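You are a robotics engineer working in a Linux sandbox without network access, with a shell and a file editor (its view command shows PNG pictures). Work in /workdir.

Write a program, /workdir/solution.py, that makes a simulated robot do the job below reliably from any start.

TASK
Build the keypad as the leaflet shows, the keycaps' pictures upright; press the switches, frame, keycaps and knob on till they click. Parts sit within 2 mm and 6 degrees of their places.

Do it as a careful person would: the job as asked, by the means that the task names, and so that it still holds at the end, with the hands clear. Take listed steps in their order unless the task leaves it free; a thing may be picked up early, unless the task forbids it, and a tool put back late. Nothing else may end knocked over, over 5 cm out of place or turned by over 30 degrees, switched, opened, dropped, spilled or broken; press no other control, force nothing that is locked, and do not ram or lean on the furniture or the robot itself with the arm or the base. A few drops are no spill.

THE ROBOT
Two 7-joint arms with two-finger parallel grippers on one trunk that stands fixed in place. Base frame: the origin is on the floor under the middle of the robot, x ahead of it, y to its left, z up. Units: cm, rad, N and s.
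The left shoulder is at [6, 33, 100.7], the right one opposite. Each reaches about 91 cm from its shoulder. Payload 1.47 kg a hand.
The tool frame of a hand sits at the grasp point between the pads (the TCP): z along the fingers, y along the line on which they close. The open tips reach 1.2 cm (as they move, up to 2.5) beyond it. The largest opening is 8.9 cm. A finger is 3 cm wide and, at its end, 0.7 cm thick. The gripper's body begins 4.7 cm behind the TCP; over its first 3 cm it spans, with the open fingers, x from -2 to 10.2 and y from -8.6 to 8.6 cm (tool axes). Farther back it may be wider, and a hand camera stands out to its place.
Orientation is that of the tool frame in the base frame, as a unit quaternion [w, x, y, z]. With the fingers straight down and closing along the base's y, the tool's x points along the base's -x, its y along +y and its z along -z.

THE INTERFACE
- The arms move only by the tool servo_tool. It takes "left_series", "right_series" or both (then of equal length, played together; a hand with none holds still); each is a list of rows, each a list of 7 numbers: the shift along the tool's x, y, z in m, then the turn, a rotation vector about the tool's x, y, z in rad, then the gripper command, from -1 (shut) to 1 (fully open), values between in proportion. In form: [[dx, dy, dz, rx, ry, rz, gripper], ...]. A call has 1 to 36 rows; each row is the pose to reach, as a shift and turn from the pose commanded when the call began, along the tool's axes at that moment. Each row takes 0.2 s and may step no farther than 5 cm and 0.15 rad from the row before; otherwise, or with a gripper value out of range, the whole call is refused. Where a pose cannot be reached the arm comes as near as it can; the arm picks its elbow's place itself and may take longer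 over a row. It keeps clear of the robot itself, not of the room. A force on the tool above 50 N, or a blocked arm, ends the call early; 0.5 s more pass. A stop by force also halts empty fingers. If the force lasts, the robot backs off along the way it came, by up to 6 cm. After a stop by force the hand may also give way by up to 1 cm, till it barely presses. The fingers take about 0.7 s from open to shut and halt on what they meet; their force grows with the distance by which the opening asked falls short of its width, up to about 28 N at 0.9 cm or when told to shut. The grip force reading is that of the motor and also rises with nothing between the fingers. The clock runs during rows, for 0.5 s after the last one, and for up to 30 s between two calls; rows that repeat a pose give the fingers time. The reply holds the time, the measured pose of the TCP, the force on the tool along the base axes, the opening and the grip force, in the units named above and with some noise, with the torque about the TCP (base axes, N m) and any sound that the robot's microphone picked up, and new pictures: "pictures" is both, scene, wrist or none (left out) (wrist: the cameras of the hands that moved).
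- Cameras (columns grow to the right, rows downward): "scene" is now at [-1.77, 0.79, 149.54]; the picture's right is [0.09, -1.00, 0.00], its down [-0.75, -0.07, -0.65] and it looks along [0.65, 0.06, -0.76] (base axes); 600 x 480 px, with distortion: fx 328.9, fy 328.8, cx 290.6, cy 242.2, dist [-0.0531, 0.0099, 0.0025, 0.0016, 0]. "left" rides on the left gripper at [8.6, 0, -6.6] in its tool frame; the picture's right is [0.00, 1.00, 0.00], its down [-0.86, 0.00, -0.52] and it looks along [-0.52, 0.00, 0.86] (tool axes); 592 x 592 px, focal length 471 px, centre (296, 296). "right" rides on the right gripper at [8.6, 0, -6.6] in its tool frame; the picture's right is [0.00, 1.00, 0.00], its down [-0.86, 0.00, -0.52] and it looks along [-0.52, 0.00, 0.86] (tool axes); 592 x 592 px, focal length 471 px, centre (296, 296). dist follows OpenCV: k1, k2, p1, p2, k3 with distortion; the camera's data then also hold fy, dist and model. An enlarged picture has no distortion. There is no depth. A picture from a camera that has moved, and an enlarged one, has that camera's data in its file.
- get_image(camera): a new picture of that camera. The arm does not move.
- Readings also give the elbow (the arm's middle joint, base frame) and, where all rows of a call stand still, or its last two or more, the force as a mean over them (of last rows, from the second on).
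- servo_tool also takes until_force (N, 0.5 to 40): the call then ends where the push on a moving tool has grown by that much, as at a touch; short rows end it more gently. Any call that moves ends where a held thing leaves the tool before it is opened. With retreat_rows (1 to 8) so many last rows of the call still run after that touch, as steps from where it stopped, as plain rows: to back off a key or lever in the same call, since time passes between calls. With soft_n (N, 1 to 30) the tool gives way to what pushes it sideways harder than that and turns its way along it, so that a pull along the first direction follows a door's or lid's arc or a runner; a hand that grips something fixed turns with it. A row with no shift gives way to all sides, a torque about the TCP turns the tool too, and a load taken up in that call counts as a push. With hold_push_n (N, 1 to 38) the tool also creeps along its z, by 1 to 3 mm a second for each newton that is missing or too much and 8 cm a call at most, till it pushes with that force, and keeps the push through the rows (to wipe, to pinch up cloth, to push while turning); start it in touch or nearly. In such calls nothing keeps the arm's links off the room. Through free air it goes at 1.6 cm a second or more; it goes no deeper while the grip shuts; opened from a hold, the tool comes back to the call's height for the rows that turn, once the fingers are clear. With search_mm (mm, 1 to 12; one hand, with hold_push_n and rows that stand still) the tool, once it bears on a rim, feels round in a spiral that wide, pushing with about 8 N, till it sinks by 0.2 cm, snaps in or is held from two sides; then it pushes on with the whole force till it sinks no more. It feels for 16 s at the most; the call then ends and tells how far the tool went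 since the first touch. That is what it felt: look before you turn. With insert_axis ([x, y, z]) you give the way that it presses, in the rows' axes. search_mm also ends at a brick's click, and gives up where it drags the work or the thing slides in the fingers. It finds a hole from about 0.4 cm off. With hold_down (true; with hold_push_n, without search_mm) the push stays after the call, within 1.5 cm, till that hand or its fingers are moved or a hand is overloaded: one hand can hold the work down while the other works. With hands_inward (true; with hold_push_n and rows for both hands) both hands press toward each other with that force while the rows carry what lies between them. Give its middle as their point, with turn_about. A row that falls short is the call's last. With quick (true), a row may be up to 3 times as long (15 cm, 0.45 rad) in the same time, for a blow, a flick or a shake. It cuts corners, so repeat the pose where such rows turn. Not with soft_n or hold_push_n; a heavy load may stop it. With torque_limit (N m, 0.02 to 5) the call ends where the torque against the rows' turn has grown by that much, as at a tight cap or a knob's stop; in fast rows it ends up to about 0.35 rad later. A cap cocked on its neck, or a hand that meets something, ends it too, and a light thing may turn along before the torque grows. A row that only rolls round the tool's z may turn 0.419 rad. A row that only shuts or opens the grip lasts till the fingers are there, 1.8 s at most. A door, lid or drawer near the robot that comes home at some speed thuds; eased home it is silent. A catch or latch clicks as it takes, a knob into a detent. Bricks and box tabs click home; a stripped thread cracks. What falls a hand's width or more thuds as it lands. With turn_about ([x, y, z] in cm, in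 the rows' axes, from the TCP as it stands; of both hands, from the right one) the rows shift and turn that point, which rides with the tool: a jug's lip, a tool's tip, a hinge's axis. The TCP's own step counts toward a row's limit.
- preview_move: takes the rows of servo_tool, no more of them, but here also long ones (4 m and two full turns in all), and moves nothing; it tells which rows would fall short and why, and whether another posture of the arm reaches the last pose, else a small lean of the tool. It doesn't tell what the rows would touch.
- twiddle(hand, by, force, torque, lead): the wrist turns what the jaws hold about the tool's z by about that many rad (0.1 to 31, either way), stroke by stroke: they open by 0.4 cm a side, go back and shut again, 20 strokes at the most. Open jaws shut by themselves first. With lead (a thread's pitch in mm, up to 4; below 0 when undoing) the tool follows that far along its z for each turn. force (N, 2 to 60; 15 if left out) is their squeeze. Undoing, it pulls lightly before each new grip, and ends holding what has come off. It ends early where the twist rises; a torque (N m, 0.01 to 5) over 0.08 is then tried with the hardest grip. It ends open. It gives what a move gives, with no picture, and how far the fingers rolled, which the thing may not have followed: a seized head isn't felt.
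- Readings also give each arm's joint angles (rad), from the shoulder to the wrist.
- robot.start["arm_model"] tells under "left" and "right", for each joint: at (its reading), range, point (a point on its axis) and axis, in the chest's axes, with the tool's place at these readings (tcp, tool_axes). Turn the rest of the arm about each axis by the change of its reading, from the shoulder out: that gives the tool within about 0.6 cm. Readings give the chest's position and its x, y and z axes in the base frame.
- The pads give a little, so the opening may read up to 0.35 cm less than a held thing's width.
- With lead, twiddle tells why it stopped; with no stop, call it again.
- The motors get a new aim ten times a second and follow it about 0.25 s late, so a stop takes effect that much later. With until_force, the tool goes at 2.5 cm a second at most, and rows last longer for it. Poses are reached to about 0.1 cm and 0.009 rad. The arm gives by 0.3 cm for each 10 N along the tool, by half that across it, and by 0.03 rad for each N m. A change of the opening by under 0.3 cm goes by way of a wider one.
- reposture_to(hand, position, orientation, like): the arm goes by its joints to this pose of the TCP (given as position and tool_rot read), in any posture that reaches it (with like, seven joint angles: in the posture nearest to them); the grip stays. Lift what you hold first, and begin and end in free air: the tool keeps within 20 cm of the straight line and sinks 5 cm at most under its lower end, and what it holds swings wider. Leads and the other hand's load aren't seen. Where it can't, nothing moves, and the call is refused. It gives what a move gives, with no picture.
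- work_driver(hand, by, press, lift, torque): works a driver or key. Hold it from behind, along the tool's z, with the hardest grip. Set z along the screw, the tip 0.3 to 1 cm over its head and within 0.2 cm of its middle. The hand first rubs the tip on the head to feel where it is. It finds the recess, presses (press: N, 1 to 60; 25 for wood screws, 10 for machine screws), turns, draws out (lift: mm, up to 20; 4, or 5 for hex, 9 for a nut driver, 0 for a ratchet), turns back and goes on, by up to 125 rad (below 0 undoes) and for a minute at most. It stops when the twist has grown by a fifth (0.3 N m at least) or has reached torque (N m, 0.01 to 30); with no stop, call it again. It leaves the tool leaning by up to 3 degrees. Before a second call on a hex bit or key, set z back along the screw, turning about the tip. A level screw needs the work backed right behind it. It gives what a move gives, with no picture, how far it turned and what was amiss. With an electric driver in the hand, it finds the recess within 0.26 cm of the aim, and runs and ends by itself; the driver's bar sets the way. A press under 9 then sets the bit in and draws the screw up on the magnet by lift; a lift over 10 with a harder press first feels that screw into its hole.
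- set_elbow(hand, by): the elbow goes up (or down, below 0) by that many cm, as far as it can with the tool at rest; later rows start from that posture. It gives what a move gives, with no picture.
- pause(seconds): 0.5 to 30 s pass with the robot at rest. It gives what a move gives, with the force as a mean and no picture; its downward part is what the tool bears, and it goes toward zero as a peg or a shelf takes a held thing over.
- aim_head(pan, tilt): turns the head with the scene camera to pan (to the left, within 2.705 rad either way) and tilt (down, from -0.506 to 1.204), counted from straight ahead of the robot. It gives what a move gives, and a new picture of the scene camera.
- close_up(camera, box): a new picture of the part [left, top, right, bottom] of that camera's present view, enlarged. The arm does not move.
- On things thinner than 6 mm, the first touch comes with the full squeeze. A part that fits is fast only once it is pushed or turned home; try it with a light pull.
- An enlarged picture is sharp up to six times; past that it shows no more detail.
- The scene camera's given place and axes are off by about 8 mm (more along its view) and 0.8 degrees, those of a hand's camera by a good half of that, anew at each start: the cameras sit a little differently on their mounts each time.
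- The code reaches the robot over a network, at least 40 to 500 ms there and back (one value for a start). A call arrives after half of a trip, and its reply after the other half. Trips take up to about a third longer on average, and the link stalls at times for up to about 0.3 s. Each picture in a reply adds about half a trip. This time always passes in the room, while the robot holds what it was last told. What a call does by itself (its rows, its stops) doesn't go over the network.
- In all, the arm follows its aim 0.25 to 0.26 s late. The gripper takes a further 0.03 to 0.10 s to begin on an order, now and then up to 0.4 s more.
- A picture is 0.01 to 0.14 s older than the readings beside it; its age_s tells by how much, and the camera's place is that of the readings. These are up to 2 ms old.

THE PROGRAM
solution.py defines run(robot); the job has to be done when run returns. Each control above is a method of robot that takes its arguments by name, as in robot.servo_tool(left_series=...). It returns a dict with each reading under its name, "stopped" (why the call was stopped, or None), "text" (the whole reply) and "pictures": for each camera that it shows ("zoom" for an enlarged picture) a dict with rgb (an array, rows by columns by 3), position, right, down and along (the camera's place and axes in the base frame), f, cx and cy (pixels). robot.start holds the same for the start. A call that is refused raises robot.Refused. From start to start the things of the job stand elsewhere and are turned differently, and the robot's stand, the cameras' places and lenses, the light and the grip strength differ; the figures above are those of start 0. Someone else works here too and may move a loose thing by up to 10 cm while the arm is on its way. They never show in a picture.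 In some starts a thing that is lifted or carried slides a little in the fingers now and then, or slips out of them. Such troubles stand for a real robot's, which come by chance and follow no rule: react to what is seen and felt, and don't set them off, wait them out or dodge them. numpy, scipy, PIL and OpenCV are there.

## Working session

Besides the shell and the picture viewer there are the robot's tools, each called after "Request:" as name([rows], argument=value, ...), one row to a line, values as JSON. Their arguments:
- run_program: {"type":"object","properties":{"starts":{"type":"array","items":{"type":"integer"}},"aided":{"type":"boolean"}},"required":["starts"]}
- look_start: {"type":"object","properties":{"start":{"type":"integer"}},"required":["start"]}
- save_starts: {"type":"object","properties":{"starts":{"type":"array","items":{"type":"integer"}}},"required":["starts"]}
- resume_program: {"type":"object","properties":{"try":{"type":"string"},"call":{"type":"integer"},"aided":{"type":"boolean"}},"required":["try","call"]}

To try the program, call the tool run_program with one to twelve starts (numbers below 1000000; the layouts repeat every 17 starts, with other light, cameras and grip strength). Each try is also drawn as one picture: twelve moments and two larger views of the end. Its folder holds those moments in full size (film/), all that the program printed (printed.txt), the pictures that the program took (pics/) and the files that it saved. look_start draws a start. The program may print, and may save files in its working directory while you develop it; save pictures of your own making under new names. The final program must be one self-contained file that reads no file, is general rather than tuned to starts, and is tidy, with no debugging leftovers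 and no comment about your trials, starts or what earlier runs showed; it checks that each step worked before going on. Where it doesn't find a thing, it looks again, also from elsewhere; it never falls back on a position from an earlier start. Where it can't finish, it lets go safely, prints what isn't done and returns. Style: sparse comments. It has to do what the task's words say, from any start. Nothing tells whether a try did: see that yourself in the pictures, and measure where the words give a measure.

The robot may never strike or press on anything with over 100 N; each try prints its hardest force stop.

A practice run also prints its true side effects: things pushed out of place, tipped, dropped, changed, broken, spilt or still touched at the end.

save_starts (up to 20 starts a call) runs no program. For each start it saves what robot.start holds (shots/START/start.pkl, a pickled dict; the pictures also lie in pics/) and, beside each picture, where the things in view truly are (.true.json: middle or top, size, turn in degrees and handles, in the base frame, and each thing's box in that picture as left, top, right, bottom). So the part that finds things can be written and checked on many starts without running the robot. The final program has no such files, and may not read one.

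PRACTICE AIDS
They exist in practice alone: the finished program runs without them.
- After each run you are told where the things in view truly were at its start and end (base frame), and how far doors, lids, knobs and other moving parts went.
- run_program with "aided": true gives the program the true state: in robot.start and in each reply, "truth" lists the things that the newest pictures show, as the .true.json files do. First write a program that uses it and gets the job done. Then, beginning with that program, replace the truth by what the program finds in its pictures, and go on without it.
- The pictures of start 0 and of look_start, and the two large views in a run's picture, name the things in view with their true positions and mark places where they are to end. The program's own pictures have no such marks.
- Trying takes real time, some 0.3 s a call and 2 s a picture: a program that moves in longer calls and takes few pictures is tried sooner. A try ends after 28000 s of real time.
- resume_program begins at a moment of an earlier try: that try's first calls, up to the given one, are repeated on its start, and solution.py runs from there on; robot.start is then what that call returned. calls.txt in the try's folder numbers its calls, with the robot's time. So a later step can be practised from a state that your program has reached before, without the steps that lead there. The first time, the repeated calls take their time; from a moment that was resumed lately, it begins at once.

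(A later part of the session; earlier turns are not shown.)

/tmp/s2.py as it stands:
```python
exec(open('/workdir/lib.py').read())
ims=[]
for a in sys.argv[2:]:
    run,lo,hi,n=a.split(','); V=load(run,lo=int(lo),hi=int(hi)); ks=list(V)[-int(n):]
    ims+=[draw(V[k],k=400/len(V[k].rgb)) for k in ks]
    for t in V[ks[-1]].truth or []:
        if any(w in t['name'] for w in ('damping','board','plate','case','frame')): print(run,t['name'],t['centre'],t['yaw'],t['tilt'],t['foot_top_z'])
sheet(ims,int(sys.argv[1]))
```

Request:
run_program(starts=[1,2,4,10,11,14,15,16,3,13,7,12], aided=true)

```text
start 1: the program ran to its end; ended at 2666 s after 1149 calls; force stops 0; side effects: kp switch2 on the floor; picture: runs/029_start1/film.png
truly, at the start (base frame, cm): keypad case middle [70.0, -6.0, 72.9], turned -90.0 degrees; damping pad middle [57.4, 18.1, 73.9], turned -88.0 degrees; circuit board middle [64.4, 18.3, 74.9], turned -88.0 degrees; brass plate middle [71.9, 18.5, 73.9], turned -88.0 degrees; key switch middle [75.6, -22.5, 72.8], turned 84.0 degrees; keycap middle [69.5, -18.6, 72.6], turned -81.0 degrees; key switch middle [52.2, -24.0, 72.8], turned -151.0 degrees; keycap middle [78.7, -7.6, 72.6], turned -5.0 degrees; key switch middle [72.0, -33.7, 72.8], turned 66.0 degrees; keycap middle [64.3, -1.2, 72.6], turned 79.0 degrees; key switch middle [52.1, -9.9, 72.8], turned -57.0 degrees; keycap middle [56.5, -8.4, 72.6], turned -51.0 degrees; key switch middle [63.3, -33.8, 72.8], turned 120.0 degrees; keycap middle [59.5, -4.6, 72.6], turned 95.0 degrees; top frame middle [80.7, 18.7, 74.2], turned -88.0 degrees; volume knob middle [81.0, 1.6, 72.9], turned 109.0 degrees
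truly, at the end (base frame, cm): keypad case middle [50.3, 2.6, 72.9], turned -95.0 degrees; circuit board middle [50.4, 2.6, 73.9], turned -94.0 degrees; brass plate middle [50.3, 2.6, 73.6], turned -95.0 degrees; key switch middle [50.4, 3.9, 74.0], turned 85.0 degrees; keycap middle [69.5, -18.6, 72.6], turned -81.0 degrees; key switch middle [50.5, 5.8, 74.0], turned 175.0 degrees; keycap middle [78.7, -7.6, 72.6], turned -5.0 degrees; keycap middle [64.3, -1.2, 72.6], turned 79.0 degrees; key switch middle [50.7, 7.7, 74.0], turned -5.0 degrees; keycap middle [56.5, -8.4, 72.6], turned -51.0 degrees; key switch middle [63.3, -33.8, 72.8], turned 120.0 degrees; keycap middle [59.5, -4.6, 72.6], turned 95.0 degrees; top frame middle [80.7, 18.7, 74.2], turned -88.0 degrees; volume knob middle [81.0, 1.6, 72.9], turned 109.0 degrees; parts rest middle [69.4, 18.4, 72.9], turned -88.0 degrees; thumb nut middle [79.5, 58.0, 72.9], turned -90.0 degrees
the case is not seen well enough to set the camera by it
drop pad 180
forced
drop board 264
forced
drop plate 396
forced
drop switch 507
forced
drop switch 663
forced
Not finished: the switch is not found. Not fitted: switch, switch, frame, microphone, camera, screen, chat, exit, knob.
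calls 1149 cpu 256

start 2: the program ran to its end; ended at 1709 s after 767 calls; force stops 0; side effects: none; picture: runs/029_start2/film.png
truly, at the start (base frame, cm): keypad case middle [57.4, 12.5, 72.9], turned 177.0 degrees; damping pad middle [53.9, 24.3, 73.9], turned -90.0 degrees; circuit board middle [60.9, 24.4, 74.9], turned -90.0 degrees; brass plate middle [68.4, 24.4, 73.9], turned -90.0 degrees; key switch middle [76.0, -12.2, 72.8], turned 53.0 degrees; keycap middle [62.1, -7.3, 72.6], turned -102.0 degrees; key switch middle [73.7, -23.8, 72.8], turned 1.0 degrees; keycap middle [68.8, 0.9, 72.6], turned -8.0 degrees; key switch middle [68.3, 8.0, 72.8], turned 81.0 degrees; keycap middle [78.0, -5.9, 72.6], turned -4.0 degrees; key switch middle [52.0, 1.4, 72.8], turned -107.0 degrees; keycap middle [68.5, -8.8, 72.6], turned 46.0 degrees; key switch middle [52.5, -15.1, 72.8], turned -80.0 degrees; keycap middle [58.8, 2.4, 72.6], turned 144.0 degrees; top frame middle [77.2, 24.5, 74.2], turned -90.0 degrees; volume knob middle [59.0, -11.7, 72.9], turned -144.0 degrees
truly, at the end (base frame, cm): keypad case middle [57.7, -2.1, 72.9], turned -131.0 degrees; circuit board middle [57.8, -2.1, 73.9], turned -131.0 degrees; brass plate middle [57.8, -2.2, 73.6], turned -131.0 degrees; key switch middle [76.0, -12.2, 72.8], turned 53.0 degrees; keycap middle [62.1, -7.3, 72.6], turned -102.0 degrees; key switch middle [73.7, -23.8, 72.8], turned 1.0 degrees; keycap middle [68.8, 0.9, 72.6], turned -8.0 degrees; key switch middle [68.3, 8.0, 72.8], turned 81.0 degrees; key switch middle [61.1, 1.7, 74.0], turned -132.0 degrees; keycap middle [68.5, -8.8, 72.6], turned 46.0 degrees; key switch middle [59.5, -2.3, 74.6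], turned -36.0 degrees; keycap middle [54.6, 5.9, 72.6], turned 148.0 degrees; top frame middle [77.2, 24.5, 74.2], turned -90.0 degrees; volume knob middle [59.0, -11.7, 72.9], turned -144.0 degrees; parts rest middle [65.9, 24.4, 72.9], turned -90.0 degrees
drop pad 134
forced
drop board 231
forced
drop plate 321
forced
drop switch 435
forced
the switch is not where it was
Not finished: the switch is not found. Not fitted: switch, switch, switch, switch, frame, microphone, camera, screen, chat, exit, knob.
calls 767 cpu 219

start 4: the program ran to its end; ended at 2684 s after 1263 calls; force stops 0; side effects: none; picture: runs/029_start4/film.png
truly, at the start (base frame, cm): keypad case middle [70.0, -6.0, 72.9], turned -90.0 degrees; damping pad middle [57.0, 15.1, 73.9], turned -68.0 degrees; circuit board middle [63.5, 17.7, 74.9], turned -68.0 degrees; brass plate middle [70.4, 20.6, 73.9], turned -68.0 degrees; key switch middle [61.5, 2.7, 72.8], turned -108.0 degrees; keycap middle [54.9, -38.4, 72.6], turned 164.0 degrees; key switch middle [53.9, 4.9, 72.8], turned -68.0 degrees; keycap middle [74.1, -36.3, 72.6], turned -175.0 degrees; key switch middle [62.2, -9.7, 72.8], turned -57.0 degrees; keycap middle [64.3, -27.9, 72.6], turned -124.0 degrees; key switch middle [76.2, -21.3, 72.8], turned -125.0 degrees; keycap middle [76.0, -28.0, 72.6], turned 7.0 degrees; key switch middle [79.9, -0.4, 72.8], turned 55.0 degrees; keycap middle [63.8, -4.2, 72.6], turned -32.0 degrees; top frame middle [78.5, 23.9, 74.2], turned -68.0 degrees; volume knob middle [53.4, -16.9, 72.9], turned -18.0 degrees
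truly, at the end (base frame, cm): keypad case middle [54.3, -10.1, 72.9], turned -99.0 degrees; circuit board middle [54.3, -10.2, 73.9], turned -99.0 degrees; brass plate middle [54.4, -10.1, 73.6], turned -99.0 degrees; key switch middle [54.9, -7.0, 74.0], turned -10.0 degrees; keycap middle [54.9, -38.4, 72.6], turned 164.0 degrees; key switch middle [54.0, -12.6, 74.0], turned -99.0 degrees; keycap middle [74.1, -36.3, 72.6], turned -175.0 degrees; key switch middle [55.2, -5.1, 74.0], turned -12.0 degrees; keycap middle [64.3, -27.9, 72.6], turned -124.0 degrees; key switch middle [54.6, -8.8, 74.0], turned -99.0 degrees; keycap middle [76.0, -28.0, 72.6], turned 7.0 degrees; key switch middle [54.3, -10.7, 74.0], turned -10.0 degrees; keycap middle [66.8, -3.9, 72.6], turned -24.0 degrees; top frame middle [61.1, 2.2, 72.8], turned -89.0 degrees; volume knob middle [53.1, -18.7, 72.9], turned -18.0 degrees; parts rest middle [68.2, 19.7, 72.9], turned -68.0 degrees
drop pad 163
forced
drop board 391
forced
the left hand did not get through (stopped in row 14 (left hand): the held thing left the tool; the commanded pose is now the measured one)
drop switch 596
forced
the right hand did not get through (stopped in row 2 (right hand): the held thing left the tool; the commanded pose is now the measured one)
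the right hand did not get through (stopped in row 1 (right hand): the held thing left the tool; the commanded pose is now the measured one)
drop switch 820
forced
the switch has slid in the fingers
drop frame 1057
forced
the frame is not where it was
the frame is not where it was
the frame has slid in the fingers
the frame has slid in the fingers
the frame is not where it was
Not finished: the frame could not be fitted. Not fitted: frame, microphone, camera, screen, chat, exit, knob.
calls 1263 cpu 468

start 10: the program ran to its end; ended at 986 s after 461 calls; force stops 0; side effects: none; picture: runs/029_start10/film.png
truly, at the start (base frame, cm): keypad case middle [70.0, -6.0, 72.9], turned -90.0 degrees; damping pad middle [56.1, 19.2, 73.9], turned -87.0 degrees; circuit board middle [63.1, 19.6, 74.9], turned -87.0 degrees; brass plate middle [70.6, 20.0, 73.9], turned -87.0 degrees; key switch middle [73.5, -20.2, 72.8], turned -146.0 degrees; keycap middle [72.0, -31.4, 72.6], turned 110.0 degrees; key switch middle [71.8, 8.0, 72.8], turned -87.0 degrees; keycap middle [53.5, -21.2, 72.6], turned 120.0 degrees; key switch middle [61.3, 0.3, 72.8], turned 32.0 degrees; keycap middle [81.2, -0.7, 72.6], turned 106.0 degrees; key switch middle [62.2, -22.3, 72.8], turned -117.0 degrees; keycap middle [83.2, -20.6, 72.6], turned 64.0 degrees; key switch middle [54.1, -4.4, 72.8], turned -149.0 degrees; keycap middle [55.8, -35.8, 72.6], turned -9.0 degrees; top frame middle [79.4, 20.4, 74.2], turned -87.0 degrees; volume knob middle [59.5, -6.6, 72.9], turned 96.0 degrees
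truly, at the end (base frame, cm): keypad case middle [51.3, 3.1, 72.9], turned -91.0 degrees; damping pad middle [51.2, 3.1, 72.6], turned -91.0 degrees; circuit board middle [59.3, 5.5, 73.1], turned -90.0 degrees; brass plate middle [70.6, 20.0, 73.9], turned -87.0 degrees; key switch middle [73.5, -20.2, 72.8], turned -146.0 degrees; keycap middle [72.0, -31.4, 72.6], turned 110.0 degrees; key switch middle [71.8, 8.0, 72.8], turned -87.0 degrees; keycap middle [53.5, -21.2, 72.6], turned 120.0 degrees; key switch middle [61.8, 0.4, 72.8], turned 28.0 degrees; key switch middle [62.2, -22.3, 72.8], turned -117.0 degrees; keycap middle [83.2, -20.6, 72.6], turned 64.0 degrees; key switch middle [62.3, 6.0, 72.8], turned -137.0 degrees; keycap middle [55.8, -35.8, 72.6], turned -9.0 degrees; top frame middle [79.4, 20.4, 74.2], turned -87.0 degrees; volume knob middle [59.5, -6.6, 72.9], turned 96.0 degrees; parts rest middle [68.1, 19.8, 72.9], turned -87.0 degrees
drop pad 164
forced
drop board 227
forced
the fingers met something beside the board
the fingers met something beside the board
the fingers met something beside the board
the fingers met something beside the board
the fingers met something beside the board
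the fingers met something beside the board
Not finished: the board could not be fitted. Not fitted: board, plate, switch, switch, switch, switch, switch, frame, microphone, camera, screen, chat, exit, knob.
calls 461 cpu 175

start 11: the program ran to its end; ended at 3578 s after 1706 calls; force stops 0; side effects: none; picture: runs/029_start11/film.png
truly, at the start (base frame, cm): keypad case middle [64.9, 0.9, 72.9], turned 88.0 degrees; damping pad middle [55.9, 29.5, 73.9], turned -114.0 degrees; circuit board middle [62.3, 26.7, 74.9], turned -114.0 degrees; brass plate middle [69.2, 23.6, 73.9], turned -114.0 degrees; key switch middle [82.5, 2.1, 72.8], turned -15.0 degrees; keycap middle [64.2, -22.4, 72.6], turned -156.0 degrees; key switch middle [54.7, -8.7, 72.8], turned 124.0 degrees; keycap middle [71.3, -21.4, 72.6], turned 8.0 degrees; key switch middle [57.7, -25.0, 72.8], turned 81.0 degrees; keycap middle [75.0, -29.5, 72.6], turned -21.0 degrees; key switch middle [75.8, -13.6, 72.8], turned -106.0 degrees; keycap middle [56.4, -15.2, 72.6], turned 125.0 degrees; key switch middle [56.8, 3.9, 72.8], turned 91.0 degrees; keycap middle [76.7, -21.3, 72.6], turned -20.0 degrees; top frame middle [77.3, 20.1, 74.2], turned -114.0 degrees; volume knob middle [49.7, 4.1, 72.9], turned -112.0 degrees
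truly, at the end (base frame, cm): keypad case middle [58.2, -4.7, 72.9], turned -179.0 degrees; circuit board middle [58.3, -4.7, 73.9], turned -179.0 degrees; brass plate middle [58.3, -4.8, 73.6], turned -179.0 degrees; key switch middle [59.6, -4.8, 74.1], turned 1.0 degrees; keycap middle [63.4, -4.7, 75.0], turned -179.0 degrees; key switch middle [61.5, -4.7, 74.0], turned -88.0 degrees; keycap middle [55.6, 5.1, 72.8], turned 128.0 degrees; key switch middle [63.4, -4.7, 74.0], turned 92.0 degrees; keycap middle [75.0, -29.5, 72.6], turned -21.0 degrees; key switch middle [55.7, -4.8, 74.0], turned -88.0 degrees; keycap middle [56.4, -15.2, 72.6], turned 125.0 degrees; key switch middle [57.6, -4.8, 74.0], turned -89.0 degrees; keycap middle [76.7, -21.3, 72.6], turned -20.0 degrees; top frame middle [58.2, -4.7, 73.9], turned -179.0 degrees; volume knob middle [49.5, 4.7, 72.9], turned -117.0 degrees; parts rest middle [70.8, 34.1, 72.9], turned -139.0 degrees
ft hand did not arrive (stopped in row 3 (left hand): the held thing left the tool; the commanded pose is now the measured one)
the switch has moved
drop switch 607
forced
drop switch 749
forced
the switch is not where it was
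the frame is not where it was
the frame is not gripped as it should be
drop frame 994
forced
the right hand did not get through (stopped in row 11 (right hand): the held thing left the tool; the commanded pose is now the measured one)
drop camera 1129
forced
the right hand did not arrive (stopped in row 3 (right hand): the held thing left the tool; the commanded pose is now the measured one)
the right hand did not arrive (stopped in row 4 (right hand): the held thing left the tool; the commanded pose is now the measured one)
the right hand did not arrive (stopped in row 5 (right hand): the held thing left the tool; the commanded pose is now the measured one)
the right hand did not arrive (stopped in row 4 (right hand): the held thing left the tool; the commanded pose is now the measured one)
the right hand did not arrive (stopped in row 4 (right hand): the held thing left the tool; the commanded pose is now the measured one)
the right hand did not arrive (stopped in row 4 (right hand): the held thing left the tool; the commanded pose is now the measured one)
the right hand did not arrive (stopped in row 4 (right hand): the held thing left the tool; the commanded pose is now the measured one)
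the right hand did not arrive (stopped in row 4 (right hand): the held thing left the tool; the commanded pose is now the measured one)
the right hand did not arrive (stopped in row 4 (right hand): the held thing left the tool; the commanded pose is now the measured one)
the right hand did not arrive (stopped in row 4 (right hand): the held thing left the tool; the commanded pose is now the measured one)
the right hand did not arrive (stopped in row 3 (right hand): the held thing left the tool; the commanded pose is now the measured one)
the right hand did not arrive (stopped in row 4 (right hand): the held thing left the tool; the commanded pose is now the measured one)
the right hand did not arrive (stopped in row 3 (right hand): the held thing left the tool; the commanded pose is now the measured one)
the right hand did not arrive (stopped in row 4 (right hand): the held thing left the tool; the commanded pose is now the measured one)
Not finished: the camera could not be fitted. Not fitted: camera, screen, chat, exit, knob.
calls 1706 cpu 332

start 14: the program ran to its end; ended at 2211 s after 1140 calls; force stops 0; side effects: none; picture: runs/029_start14/film.png
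truly, at the start (base frame, cm): keypad case middle [57.2, 8.1, 72.9], turned 30.0 degrees; damping pad middle [57.1, 30.7, 73.9], turned -107.0 degrees; circuit board middle [63.8, 28.6, 74.9], turned -107.0 degrees; brass plate middle [70.9, 26.3, 73.9], turned -107.0 degrees; key switch middle [60.0, -13.4, 72.8], turned 131.0 degrees; keycap middle [84.3, 6.7, 72.6], turned -117.0 degrees; key switch middle [70.2, 3.4, 72.8], turned 0.0 degrees; keycap middle [77.5, -28.4, 72.6], turned -130.0 degrees; key switch middle [80.0, -4.3, 72.8], turned -156.0 degrees; keycap middle [73.2, -15.3, 72.6], turned -147.0 degrees; key switch middle [59.1, -7.1, 72.8], turned -78.0 degrees; keycap middle [64.2, -1.7, 72.6], turned 24.0 degrees; key switch middle [57.6, -22.5, 72.8], turned -118.0 degrees; keycap middle [70.7, -21.7, 72.6], turned -114.0 degrees; top frame middle [79.3, 23.7, 74.2], turned -107.0 degrees; volume knob middle [52.9, -2.1, 72.9], turned -127.0 degrees
truly, at the end (base frame, cm): keypad case middle [53.9, 4.5, 72.9], turned -58.0 degrees; circuit board middle [54.0, 4.5, 73.9], turned -58.0 degrees; brass plate middle [54.0, 4.5, 73.6], turned -58.0 degrees; key switch middle [55.3, 2.4, 74.0], turned 121.0 degrees; key switch middle [53.3, 5.6, 74.0], turned 120.0 degrees; keycap middle [77.5, -28.4, 72.6], turned -130.0 degrees; key switch middle [51.3, 8.8, 74.0], turned -147.0 degrees; keycap middle [73.2, -15.3, 72.6], turned -147.0 degrees; key switch middle [54.3, 4.0, 74.0], turned -60.0 degrees; keycap middle [64.2, -1.7, 72.6], turned 24.0 degrees; key switch middle [52.3, 7.2, 74.0], turned -148.0 degrees; keycap middle [70.7, -21.7, 72.6], turned -114.0 degrees; top frame middle [56.8, 6.8, 73.6], turned -58.0 degrees; volume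 knob middle [52.9, -2.1, 72.9], turned -127.0 degrees; parts rest middle [68.6, 27.1, 72.9], turned -107.0 degrees
drop pad 125
forced
drop board 232
forced
drop plate 342
forced
drop switch 449
forced
drop switch 569
forced
drop frame 902
forced
the fingers met something beside the frame
the fingers met something beside the frame
the fingers met something beside the frame
the fingers met something beside the frame
the fingers met something beside the frame
the fingers met something beside the frame
Not finished: the frame could not be fitted. Not fitted: frame, microphone, camera, screen, chat, exit, knob.
calls 1140 cpu 289

start 15: the program ran to its end; ended at 779 s after 227 calls; force stops 0; side effects: none; picture: runs/029_start15/film.png
truly, at the start (base frame, cm): keypad case middle [70.0, 4.0, 72.9], turned -90.0 degrees; damping pad middle [56.7, 29.5, 73.9], turned -98.0 degrees; circuit board middle [63.6, 28.6, 74.9], turned -98.0 degrees; brass plate middle [71.0, 27.6, 73.9], turned -98.0 degrees; key switch middle [78.6, 8.2, 72.8], turned 43.0 degrees; keycap middle [58.0, -14.2, 72.6], turned -134.0 degrees; key switch middle [57.5, 9.4, 72.8], turned 65.0 degrees; keycap middle [62.1, -9.9, 72.6], turned 140.0 degrees; key switch middle [63.6, -0.9, 72.8], turned 127.0 degrees; keycap middle [57.4, 0.9, 72.6], turned -57.0 degrees; key switch middle [76.1, -1.9, 72.8], turned -75.0 degrees; keycap middle [69.8, 17.4, 72.6], turned -175.0 degrees; key switch middle [62.6, -19.5, 72.8], turned -104.0 degrees; keycap middle [74.2, -16.1, 72.6], turned -145.0 degrees; top frame middle [79.8, 26.4, 74.2], turned -98.0 degrees; volume knob middle [51.3, -0.8, 72.9], turned -59.0 degrees
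truly, at the end (base frame, cm): keypad case middle [70.0, 4.0, 72.9], turned -90.0 degrees; damping pad middle [56.7, 29.5, 73.9], turned -98.0 degrees; circuit board middle [63.6, 28.6, 74.9], turned -98.0 degrees; brass plate middle [71.0, 27.6, 73.9], turned -98.0 degrees; key switch middle [78.6, 8.2, 72.8], turned 43.0 degrees; keycap middle [58.0, -14.2, 72.6], turned -134.0 degrees; key switch middle [57.5, 9.4, 72.8], turned 65.0 degrees; keycap middle [62.1, -9.9, 72.6], turned 140.0 degrees; key switch middle [63.6, -0.9, 72.8], turned 127.0 degrees; keycap middle [57.4, 0.9, 72.6], turned -57.0 degrees; keycap middle [69.8, 17.4, 72.6], turned -175.0 degrees; key switch middle [62.6, -19.5, 72.8], turned -104.0 degrees; keycap middle [74.2, -16.1, 72.6], turned -145.0 degrees; top frame middle [79.8, 26.4, 74.2], turned -98.0 degrees; volume knob middle [51.3, -0.8, 72.9], turned -59.0 degrees; parts rest middle [68.5, 27.9, 72.9], turned -98.0 degrees
Not finished: the plate is not found. Not fitted: pad, board, plate, switch, switch, switch, switch, switch, frame, microphone, camera, screen, chat, exit, knob.
calls 227 cpu 303

start 16: the program ran to its end; ended at 3852 s after 1875 calls; force stops 0; side effects: none; picture: runs/029_start16/film.png
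truly, at the start (base frame, cm): keypad case middle [55.9, -43.1, 72.9], turned -135.0 degrees; damping pad middle [63.9, -16.9, 73.9], turned -127.0 degrees; circuit board middle [69.5, -21.1, 74.9], turned -127.0 degrees; brass plate middle [75.5, -25.6, 73.9], turned -127.0 degrees; key switch middle [49.5, -36.0, 72.8], turned 152.0 degrees; keycap middle [51.4, -60.8, 72.6], turned 96.0 degrees; key switch middle [35.6, -49.0, 72.8], turned -27.0 degrees; keycap middle [45.7, -51.0, 72.6], turned -15.0 degrees; key switch middle [37.2, -39.3, 72.8], turned -22.0 degrees; key switch middle [46.5, -43.9, 72.8], turned -126.0 degrees; keycap middle [65.4, -34.4, 72.6], turned 108.0 degrees; key switch middle [37.1, -60.7, 72.8], turned -133.0 degrees; keycap middle [42.3, -36.4, 72.6], turned 154.0 degrees; top frame middle [82.5, -30.9, 74.2], turned -127.0 degrees; volume knob middle [45.2, -33.4, 72.9], turned 113.0 degrees; leaflet middle [80.5, -56.9, 85.3], turned -137.0 degrees
truly, at the end (base frame, cm): keypad case middle [54.0, -33.1, 72.9], turned -101.0 degrees; damping pad middle [54.1, -33.0, 72.6], turned -102.0 degrees; circuit board middle [54.1, -33.1, 73.9], turned -101.0 degrees; brass plate middle [54.1, -33.1, 73.6], turned -101.0 degrees; keycap middle [55.1, -28.1, 75.0], turned -101.0 degrees; keycap middle [54.7, -30.0, 75.0], turned -102.0 degrees; keycap middle [54.4, -31.8, 75.0], turned -101.0 degrees; keycap middle [54.0, -33.7, 75.0], turned -101.0 degrees; key switch middle [53.6, -35.5, 74.0], turned -101.0 degrees; keycap middle [53.6, -35.5, 75.0], turned -101.0 degrees; top frame middle [54.0, -33.1, 73.9], turned -101.0 degrees; volume knob middle [53.1, -38.1, 74.8], turned -146.0 degrees; parts rest middle [73.5, -24.1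, 72.9], turned -127.0 degrees
drop pad 98
forced
drop board 200
forced
the board is not gripped as it should be
drop plate 320
forced
drop switch 467
forced
drop switch 638
forced
drop frame 896
forced
drop camera 1001
forced
drop chat 1640
forced
the knob is not where it was
drop knob 1781
forced
The keypad is built.
calls 1875 cpu 358

start 3: the program ran to its end; ended at 1203 s after 474 calls; force stops 0; side effects: none; picture: runs/029_start3/film.png
truly, at the start (base frame, cm): keypad case middle [55.9, -43.1, 72.9], turned -135.0 degrees; damping pad middle [58.9, -18.3, 73.9], turned -127.0 degrees; circuit board middle [64.5, -22.4, 74.9], turned -127.0 degrees; brass plate middle [70.5, -26.9, 73.9], turned -127.0 degrees; key switch middle [37.3, -48.1, 72.8], turned 138.0 degrees; keycap middle [35.5, -64.9, 72.6], turned -123.0 degrees; key switch middle [50.0, -34.2, 72.8], turned 85.0 degrees; key switch middle [50.5, -24.0, 72.8], turned -166.0 degrees; keycap middle [37.7, -55.1, 72.6], turned 14.0 degrees; key switch middle [40.4, -50.2, 72.8], turned -107.0 degrees; key switch middle [44.0, -60.6, 72.8], turned -15.0 degrees; keycap middle [62.5, -50.4, 72.6], turned 90.0 degrees; top frame middle [77.6, -32.2, 74.2], turned -127.0 degrees; volume knob middle [44.8, -43.3, 72.9], turned -138.0 degrees; parts rest middle [68.5, -25.4, 72.9], turned -127.0 degrees; leaflet middle [70.3, -67.3, 85.3], turned -130.0 degrees
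truly, at the end (base frame, cm): keypad case middle [54.3, -37.6, 72.9], turned -111.0 degrees; damping pad middle [54.4, -37.5, 72.6], turned -111.0 degrees; circuit board middle [54.3, -37.6, 73.9], turned -111.0 degrees; brass plate middle [59.5, -48.8, 72.1], turned -134.0 degrees; key switch middle [37.3, -48.1, 72.8], turned 138.0 degrees; key switch middle [50.0, -34.2, 72.8], turned 85.0 degrees; key switch middle [50.5, -24.0, 72.8], turned -166.0 degrees; key switch middle [40.4, -50.2, 72.8], turned -107.0 degrees; keycap middle [62.4, -50.8, 72.6], turned 94.0 degrees; top frame middle [77.6, -32.2, 74.2], turned -127.0 degrees; volume knob middle [44.8, -43.3, 72.9], turned -138.0 degrees; parts rest middle [68.5, -25.4, 72.9], turned -127.0 degrees
the right hand did not get through (stopped in row 9 (right hand): the held thing left the tool; the commanded pose is now the measured one)
drop board 166
forced
drop plate 233
forced
the fingers met something beside the plate
the right hand did not get through (stopped in row 8 (right hand): the held thing left the tool; the commanded pose is now the measured one)
the fingers met something beside the plate
the fingers met something beside the plate
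the fingers met something beside the plate
the fingers met something beside the plate
the fingers met something beside the plate
Not finished: the plate could not be fitted. Not fitted: plate, switch, switch, switch, switch, switch, frame, microphone, camera, screen, chat, exit, knob.
calls 474 cpu 384

start 13: the program ran to its end; ended at 4654 s after 2434 calls; force stops 0; side effects: none; picture: runs/029_start13/film.png
truly, at the start (base frame, cm): keypad case middle [55.9, -43.1, 72.9], turned -135.0 degrees; damping pad middle [60.9, -14.9, 73.9], turned -135.0 degrees; circuit board middle [65.9, -19.9, 74.9], turned -135.0 degrees; brass plate middle [71.2, -25.1, 73.9], turned -135.0 degrees; key switch middle [45.6, -67.3, 72.8], turned 96.0 degrees; keycap middle [32.9, -52.1, 72.6], turned -85.0 degrees; key switch middle [30.7, -42.8, 72.8], turned -15.0 degrees; keycap middle [50.4, -37.9, 72.6], turned 126.0 degrees; key switch middle [59.9, -66.1, 72.8], turned 12.0 degrees; keycap middle [38.7, -43.3, 72.6], turned 28.0 degrees; key switch middle [42.5, -50.2, 72.8], turned -168.0 degrees; keycap middle [35.9, -49.6, 72.6], turned -52.0 degrees; key switch middle [46.5, -30.2, 72.8], turned -4.0 degrees; keycap middle [58.1, -32.7, 72.6], turned -111.0 degrees; top frame middle [77.5, -31.3, 74.2], turned -135.0 degrees; volume knob middle [50.7, -58.7, 72.9], turned -77.0 degrees
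truly, at the end (base frame, cm): keypad case middle [60.2, -51.9, 72.9], turned -129.0 degrees; damping pad middle [60.2, -51.9, 72.6], turned -129.0 degrees; circuit board middle [60.2, -52.0, 73.9], turned -129.0 degrees; brass plate middle [60.2, -51.9, 73.6], turned -129.0 degrees; key switch middle [59.8, -52.4, 74.0], turned 141.0 degrees; keycap middle [63.4, -48.0, 75.0], turned -130.0 degrees; key switch middle [62.2, -49.5, 74.0], turned 50.0 degrees; keycap middle [62.2, -49.5, 75.0], turned -129.0 degrees; key switch middle [58.6, -53.9, 74.0], turned -39.0 degrees; keycap middle [61.0, -51.0, 75.0], turned -129.0 degrees; key switch middle [61.0, -50.9, 74.0], turned -130.0 degrees; keycap middle [59.8, -52.4, 75.0], turned -129.0 degrees; key switch middle [63.4, -48.0, 74.1], turned -40.0 degrees; keycap middle [58.7, -53.9, 75.0], turned -129.0 degrees; top frame middle [60.2, -51.9, 73.9], turned -129.0 degrees; volume knob middle [57.0, -55.9, 74.8], turned 55.0 degrees
drop pad 101
forced
the pad is not where it was
drop board 442
forced
drop plate 533
forced
drop switch 673
forced
drop switch 836
forced
the switch has moved
the switch is not where it was
drop frame 1541
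forced
drop camera 1665
forced
drop chat 1829
forced
the right hand did not arrive (stopped in row 3 (right hand): the held thing left the tool; the commanded pose is now the measured one)
the right hand did not arrive (None)
the right hand did not arrive (None)
the right hand did not arrive (stopped in row 3 (right hand): the held thing left the tool; the commanded pose is now the measured one)
the right hand did not arrive (stopped in row 4 (right hand): the held thing left the tool; the commanded pose is now the measured one)
drop knob 2333
forced
The keypad is built.
calls 2434 cpu 548

start 7: the program ran to its end; ended at 3113 s after 1480 calls; force stops 0; side effects: none; picture: runs/029_start7/film.png
truly, at the start (base frame, cm): keypad case middle [63.3, 1.7, 72.9], turned -172.0 degrees; damping pad middle [54.5, 28.9, 73.9], turned -98.0 degrees; circuit board middle [61.4, 27.9, 74.9], turned -98.0 degrees; brass plate middle [68.9, 27.0, 73.9], turned -98.0 degrees; key switch middle [58.4, -14.7, 72.8], turned 117.0 degrees; keycap middle [65.0, -18.1, 72.6], turned -42.0 degrees; key switch middle [54.8, -27.1, 72.8], turned 25.0 degrees; keycap middle [51.5, -19.4, 72.6], turned 48.0 degrees; key switch middle [80.4, -5.1, 72.8], turned -18.0 degrees; keycap middle [59.8, -5.6, 72.6], turned 134.0 degrees; key switch middle [67.7, -13.7, 72.8], turned -91.0 degrees; keycap middle [62.4, -31.7, 72.6], turned -136.0 degrees; key switch middle [59.3, -19.4, 72.8], turned -51.0 degrees; keycap middle [78.4, 13.0, 72.6], turned -156.0 degrees; top frame middle [77.6, 25.8, 74.2], turned -98.0 degrees; volume knob middle [61.0, 8.8, 72.9], turned 91.0 degrees
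truly, at the end (base frame, cm): keypad case middle [53.5, -1.4, 72.9], turned -100.0 degrees; circuit board middle [53.5, -1.4, 73.9], turned -100.0 degrees; brass plate middle [53.5, -1.3, 73.6], turned -100.0 degrees; key switch middle [53.0, -3.8, 74.0], turned 170.0 degrees; keycap middle [54.3, 3.7, 75.0], turned -100.0 degrees; key switch middle [54.3, 3.7, 74.0], turned 79.0 degrees; keycap middle [54.0, 1.8, 75.0], turned -100.0 degrees; key switch middle [53.7, -0.1, 74.0], turned -10.0 degrees; keycap middle [53.7, -0.1, 75.0], turned -100.0 degrees; key switch middle [53.4, -1.9, 74.0], turned -10.0 degrees; keycap middle [51.5, 0.2, 74.9], turned -94.0 degrees; key switch middle [54.0, 1.8, 74.0], turned 80.0 degrees; top frame middle [53.5, -1.4, 73.9], turned -100.0 degrees; volume knob middle [61.2, 8.9, 72.9], turned 91.0 degrees; parts rest middle [66.4, 27.3, 72.9], turned -98.0 degrees
drop pad 116
forced
drop board 183
forced
the fingers met something beside the board
drop plate 284
forced
drop switch 405
forced
the switch is not where it was
drop switch 554
forced
drop frame 703
forced
drop camera 796
forced
drop chat 944
forced
Not finished: the chat is not found. Not fitted: chat, exit, knob.
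calls 1480 cpu 246

start 12: the program ran to its end; ended at 3167 s after 1554 calls; force stops 0; side effects: none; picture: runs/029_start12/film.png
truly, at the start (base frame, cm): keypad case middle [70.0, -1.0, 72.9], turned -90.0 degrees; damping pad middle [57.9, 24.3, 73.9], turned -90.0 degrees; circuit board middle [64.9, 24.3, 74.9], turned -90.0 degrees; brass plate middle [72.4, 24.4, 73.9], turned -90.0 degrees; key switch middle [75.6, 3.4, 73.0], turned -64.0 degrees; keycap middle [58.4, -9.8, 72.6], turned -92.0 degrees; key switch middle [70.8, -13.9, 72.8], turned -144.0 degrees; keycap middle [68.8, -23.1, 72.6], turned -50.0 degrees; key switch middle [72.7, -27.3, 72.8], turned 98.0 degrees; keycap middle [62.3, -4.9, 72.6], turned -105.0 degrees; key switch middle [66.3, -14.3, 72.8], turned -55.0 degrees; keycap middle [57.7, -18.5, 72.6], turned 55.0 degrees; key switch middle [83.0, -9.4, 72.8], turned 4.0 degrees; keycap middle [69.4, -32.9, 72.6], turned 8.0 degrees; top frame middle [81.2, 24.4, 74.2], turned -90.0 degrees; volume knob middle [53.2, -23.3, 72.9], turned -155.0 degrees
truly, at the end (base frame, cm): keypad case middle [56.4, 2.9, 72.9], turned -97.0 degrees; circuit board middle [56.5, 2.9, 73.9], turned -97.0 degrees; brass plate middle [56.4, 2.9, 73.6], turned -97.0 degrees; key switch middle [56.1, 0.4, 74.0], turned -98.0 degrees; keycap middle [57.0, 8.0, 75.0], turned -97.0 degrees; key switch middle [56.5, 4.2, 74.0], turned 172.0 degrees; keycap middle [56.8, 6.1, 75.0], turned -97.0 degrees; keycap middle [56.5, 4.2, 75.0], turned -98.0 degrees; keycap middle [56.3, 2.3, 75.0], turned -97.0 degrees; key switch middle [56.3, 2.3, 74.0], turned -7.0 degrees; keycap middle [56.1, 0.4, 75.0], turned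 -97.0 degrees; top frame middle [56.4, 2.9, 73.9], turned -97.0 degrees; volume knob middle [55.8, -2.1, 74.8], turned -119.0 degrees; parts rest middle [69.9, 24.4, 72.9], turned -90.0 degrees
drop pad 168
forced
drop board 240
forced
drop plate 336
forced
drop switch 452
forced
drop switch 593
forced
the switch has moved
drop frame 813
forced
the fingers met something beside the frame
the left hand did not arrive (stopped in row 6 (left hand): the held thing left the tool; the commanded pose is now the measured one)
the frame does not click
the frame has moved
drop camera 1083
forced
drop chat 1234
forced
the exit is not where it was
drop knob 1404
forced
the right hand did not get through (stopped in row 11 (right hand): the held thing left the tool; the commanded pose is now the measured one)
The keypad is built.
calls 1554 cpu 315
```

```bash
cd /workdir; export OMP_NUM_THREADS=1; grep -v "recognise\|settle" runs/029_start15/trace.txt | cut -c1-150 | grep -v "find.*None" | head -70
```

```text
      # 1 reposture_to ELBOW [7.76, -32.93, 130.39]
      # 2 reposture_to ELBOW [7.76, -32.93, 130.39]
      # 3 reposture_to ELBOW [7.76, -32.93, 130.39]
    find 26 case [62.57  4.35 72.  ] 32 -> ([69.69  4.4  72.  ]rv[ 0.  0. 90.],0.779)
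    find 26 case [63.11 -5.85 72.  ] 32 -> ([70.11  4.21 72.  ]rv[ 0.  0. 90.],0.675)
    find 26 case [ 56.51 -13.67  72.  ] 32 -> ([70.18  3.44 72.  ]rv[ 0.   0.  90.3],0.646)
    find 26 case [ 46.33 -14.94  72.  ] 32 -> ([ 29.75 -12.76  72.  ]rv[0.  0.  0.1],0.191)
    find 26 case [38.02 -8.99 72.  ] 32 -> ([ 25.2  -19.71  72.  ]rv[ 0.   0.  89.8],0.224)
    find 26 case [36.08  1.01 72.  ] 32 -> ([30.09 11.44 72.  ]rv[ 0.   0.  -0.2],0.149)
    find 26 case [41.29  9.78 72.  ] 32 -> ([29.26  9.38 72.  ]rv[0. 0. 0.],0.201)
    find 26 case [51.17 12.58 72.  ] 32 -> ([69.09  4.09 72.  ]rv[ 0.  0. 90.],0.790)
  set_camera 45 -> .
    find 45 pad [51.17 12.58 73.8 ] 32 -> ([56.47 29.51 73.8 ]rv[ 0.   0.  82.7],0.892)
    find 45 board [51.17 12.58 73.8 ] 32 -> ([63.39 28.62 73.8 ]rv[ -0.   -0.  -97.4],0.903)
    find 45 plate [51.17 12.58 73.8 ] 32 -> ([41.04 34.19 73.8 ]rv[0.  0.  0.5],0.280)
    find 45 plate [41.29  9.78 73.8 ] 32 -> ([30.61 41.25 73.8 ]rv[  -0.    -0.  -179.5],0.264)
    find 45 plate [36.08  1.01 73.8 ] 32 -> ([ 30.   -10.66  73.8 ]rv[0.  0.  0.4],0.181)
    find 45 plate [38.02 -8.99 73.8 ] 32 -> ([29.51 -4.02 73.8 ]rv[  -0.    -0.  -167.2],0.228)
    find 45 plate [ 46.33 -14.94  73.8 ] 32 -> ([46.34 -0.93 73.8 ]rv[ 0.   0.  90.4],0.302)
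    find 45 plate [ 56.51 -13.67  73.8 ] 32 -> ([40.76 -2.59 73.8 ]rv[  -0.    -0.  -179.5],0.228)
    find 45 plate [63.11 -5.85 73.8 ] 32 -> ([71.54  6.41 73.8 ]rv[ 0.   0.  90.5],0.281)
    find 45 plate [62.57  4.35 73.8 ] 32 -> ([71.61  1.52 73.8 ]rv[ 0.   0.  90.3],0.438)
    find 45 frame [51.17 12.58 73.8 ] 32 -> ([69.14  3.74 73.8 ]rv[ 0.   0.  90.5],0.440)
    find 45 frame [41.29  9.78 73.8 ] 32 -> ([40.72 14.06 73.8 ]rv[0.  0.  0.4],0.328)
    find 45 frame [36.08  1.01 73.8 ] 32 -> ([40.94 12.58 73.8 ]rv[0.  0.  0.4],0.420)
    find 45 frame [38.02 -8.99 73.8 ] 32 -> ([29.42 -4.95 73.8 ]rv[ 0.   0.  12.8],0.263)
    find 45 frame [ 46.33 -14.94  73.8 ] 32 -> ([ 45.62 -17.8   73.8 ]rv[ 0.   0.  90.4],0.272)
    find 45 frame [ 56.51 -13.67  73.8 ] 32 -> ([68.66  2.88 73.8 ]rv[ 0.   0.  90.7],0.311)
    find 45 frame [63.11 -5.85 73.8 ] 32 -> ([69.38  3.7  73.8 ]rv[ 0.   0.  90.2],0.485)
    find 45 frame [62.57  4.35 73.8 ] 32 -> ([79.52 26.66 73.8 ]rv[ 0.   0.  82.8],0.973)
mount [-0.6  -0.04 -0.78]rv[ 0.1  0.2 -0.4]
   case [69.98  4.02 72.  ]rv[  0.    0.  -89.7]
   pad [56.47 29.51 73.8 ]rv[ 0.   0.  82.7]
   board [63.39 28.62 73.8 ]rv[ -0.   -0.  -97.4]
   plate None
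   switch [57.4   9.53 72.  ]rv[ 0.   0.  65.8]
   switch [63.57 -0.78 72.  ]rv[ 0.   0.  37.8]
   switch [ 62.7  -19.31  72.  ]rv[ 0.   0.  76.4]
   switch [76.02 -1.62 72.  ]rv[ 0.   0.  14.5]
   switch [78.56  8.4  72.  ]rv[ 0.   0.  42.8]
   frame [79.52 26.66 73.8 ]rv[ 0.   0.  82.8]
   microphone [ 58.09 -14.22  72.  ]rv[  -0.    -0.  -133.7]
   camera [62.1  -9.83 72.  ]rv[  0.    0.  140.1]
   screen [57.35  0.94 72.  ]rv[  0.    0.  -56.7]
   chat [69.74 17.63 72.  ]rv[  -0.    -0.  -173.7]
   exit [ 74.3  -15.94  72.  ]rv[  -0.    -0.  -143.4]
   knob [51.26 -0.78 72.  ]rv[0. 0. 0.]
== cp 68 t 164.8 g plate
    find 79 plate [64.76 19.41 72.  ] 32 -> ([72.24 27.89 72.  ]rv[ 0.  0. 83.],0.476)
    find 79 plate [64.76 19.41 73.8 ] 32 -> ([70.85 27.8  73.8 ]rv[ 0.   0.  82.7],0.597)
    find 79 plate [64.76 19.41 73.  ] 32 -> ([71.4  27.08 73.  ]rv[ 0.   0.  82.7],0.574)
    find 79 plate [64.43  3.87 72.  ] 32 -> ([76.53 21.79 72.  ]rv[  0.    0.  172.5],0.412)
    find 79 plate [64.43  3.87 73.8 ] 32 -> ([71.58  6.95 73.8 ]rv[  0.    0.  -89.4],0.355)
    find 79 plate [64.43  3.87 73.  ] 32 -> ([75.74 21.65 73.  ]rv[ 0.   0.  -7.8],0.377)
    find 79 plate [50.24 -1.94 72.  ] 32 -> ([46.25 15.43 72.  ]rv[  0.    0.  -89.7],0.246)
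    find 79 plate [50.24 -1.94 73.8 ] 32 -> ([46.58 15.66 73.8 ]rv[ 0.   0.  90.3],0.255)
    find 79 plate [50.24 -1.94 73.  ] 32 -> ([46.44 13.62 73.  ]rv[  0.    0.  -89.7],0.245)
    find 79 plate [39.26  8.9  72.  ] 32 -> ([28.44 -0.36 72.  ]rv[  -0.    -0.  -158.8],0.240)
    find 79 plate [39.26  8.9  73.8 ] 32 -> ([30.56  0.46 73.8 ]rv[  -0.    -0.  -158.9],0.240)
    find 79 plate [39.26  8.9  73.  ] 32 -> ([29.56  0.07 73.  ]rv[  -0.    -0.  -158.8],0.257)
    find 79 plate [44.79 23.3  72.  ] 32 -> ([60.47 29.27 72.  ]rv[ 0.   0.  82.7],0.279)
    find 79 plate [44.79 23.3  73.8 ] 32 -> ([60.44 29.13 73.8 ]rv[ 0.   0.  82.5],0.293)
    find 79 plate [44.79 23.3  73.  ] 32 -> ([60.51 29.6  73.  ]rv[ 0.   0.  82.6],0.305)
    perch 88 -> ([67.23 23.5  72.92]rv[-50.6   4.9  -3.2],0.236)
  study 88 plate [62.29 20.85 80.35] -> None
    find 105 plate [62.51  4.42 72.  ] 32 -> ([73.28  1.47 72.  ]rv[ 0.   0.  90.3],0.402)
    find 105 plate [62.51  4.42 73.8 ] 32 -> ([71.4   1.45 73.8 ]rv[ 0.   0.  90.1],0.446)
    find 105 plate [62.51  4.42 73.  ] 32 -> ([72.25  1.46 73.  ]rv[ 0.   0.  90.2],0.449)
    find 105 plate [63.01 -5.91 72.  ] 32 -> ([73.28  3.26 72.  ]rv[ 0.   0.  89.9],0.351)
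    find 105 plate [63.01 -5.91 73.8 ] 32 -> ([71.41  1.78 73.8 ]rv[ 0.   0.  89.8],0.468)
```

```bash
cd /workdir; export OMP_NUM_THREADS=1; grep "perch\|study\|find.*plate.*(\[7[01]\... *2[678]" runs/029_start15/trace.txt | cut -c1-130 | head -30; python3 /tmp/s2.py 3 029_start15,1,26,1 029_start15,68,72,1 029_start15,105,114,4
```

```text
    find 79 plate [64.76 19.41 73.8 ] 32 -> ([70.85 27.8  73.8 ]rv[ 0.   0.  82.7],0.597)
    find 79 plate [64.76 19.41 73.  ] 32 -> ([71.4  27.08 73.  ]rv[ 0.   0.  82.7],0.574)
    perch 88 -> ([67.23 23.5  72.92]rv[-50.6   4.9  -3.2],0.236)
  study 88 plate [62.29 20.85 80.35] -> None
    perch 114 -> ([72.74  1.37 72.52]rv[-1.3 -1.2 90.4],0.339)
  study 114 plate [71.41  1.78 73.8 ] -> None
    find 125 plate [64.72 19.41 73.8 ] 32 -> ([70.96 27.88 73.8 ]rv[ 0.   0.  82.7],0.633)
    find 125 plate [64.72 19.41 73.  ] 32 -> ([71.51 27.16 73.  ]rv[ 0.   0.  82.6],0.609)
    perch 134 -> ([67.47 22.94 73.3 ]rv[  -0.5  -50.1 -166.7],0.230)
  study 134 plate [62.29 20.85 80.35] -> None
    perch 154 -> ([72.72  1.38 72.66]rv[ 1.1  1.4 90.4],0.295)
  study 154 plate [72.48  1.4  73.  ] -> None
    find 166 plate [61.14 22.77 73.8 ] 32 -> ([70.93 27.84 73.8 ]rv[ -0.   -0.  -97.4],0.812)
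    find 166 plate [61.14 22.77 73.  ] 32 -> ([71.72 28.22 73.  ]rv[ -0.   -0.  -97.4],0.621)
    perch 175 -> ([71.48 27.32 73.19]rv[-7.   5.1 74.6],0.416)
  study 175 plate [70.93 27.84 73.8 ] -> None
    find 188 plate [44.95  7.09 73.8 ] 32 -> ([70.6  26.94 73.8 ]rv[ 0.   0.  82.1],0.503)
    find 188 plate [44.95  7.09 73.  ] 32 -> ([71.66 26.32 73.  ]rv[ -0.  -0. -97.],0.544)
    perch 197 -> ([71.69 28.04 72.32]rv[21.6  2.3 94.7],0.300)
  study 197 plate [73.27 28.63 72.  ] -> None
    perch 220 -> ([72.89  1.3  73.51]rv[24.5 24.6 88. ],0.339)
  study 220 plate [73.22  1.09 72.  ] -> None
029_start15 keypad case [70.0, 4.0, 72.9] -90.0 0 [72.0, 73.7]
029_start15 damping pad [56.7, 29.5, 73.9] -98.0 0 [73.8, 74.0]
029_start15 circuit board [63.6, 28.6, 74.9] -98.0 0 [73.8, 76.0]
029_start15 brass plate [71.0, 27.6, 73.9] -98.0 0 [73.8, 74.1]
029_start15 top frame [79.8, 26.4, 74.2] -98.0 0 [73.8, 74.7]
029_start15 keypad case [70.0, 4.0, 72.9] -90.0 0 [72.0, 73.7]
029_start15 damping pad [56.7, 29.5, 73.9] -98.0 0 [73.8, 74.0]
029_start15 circuit board [63.6, 28.6, 74.9] -98.0 0 [73.8, 76.0]
029_start15 brass plate [71.0, 27.6, 73.9] -98.0 0 [73.8, 74.1]
029_start15 top frame [79.8, 26.4, 74.2] -98.0 0 [73.8, 74.7]
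029_start15 keypad case [70.0, 4.0, 72.9] -90.0 0 [72.0, 73.7]
029_start15 damping pad [56.7, 29.5, 73.9] -98.0 0 [73.8, 74.0]
029_start15 circuit board [63.6, 28.6, 74.9] -98.0 0 [73.8, 76.0]
029_start15 brass plate [71.0, 27.6, 73.9] -98.0 0 [73.8, 74.1]
029_start15 top frame [79.8, 26.4, 74.2] -98.0 0 [73.8, 74.7]
```

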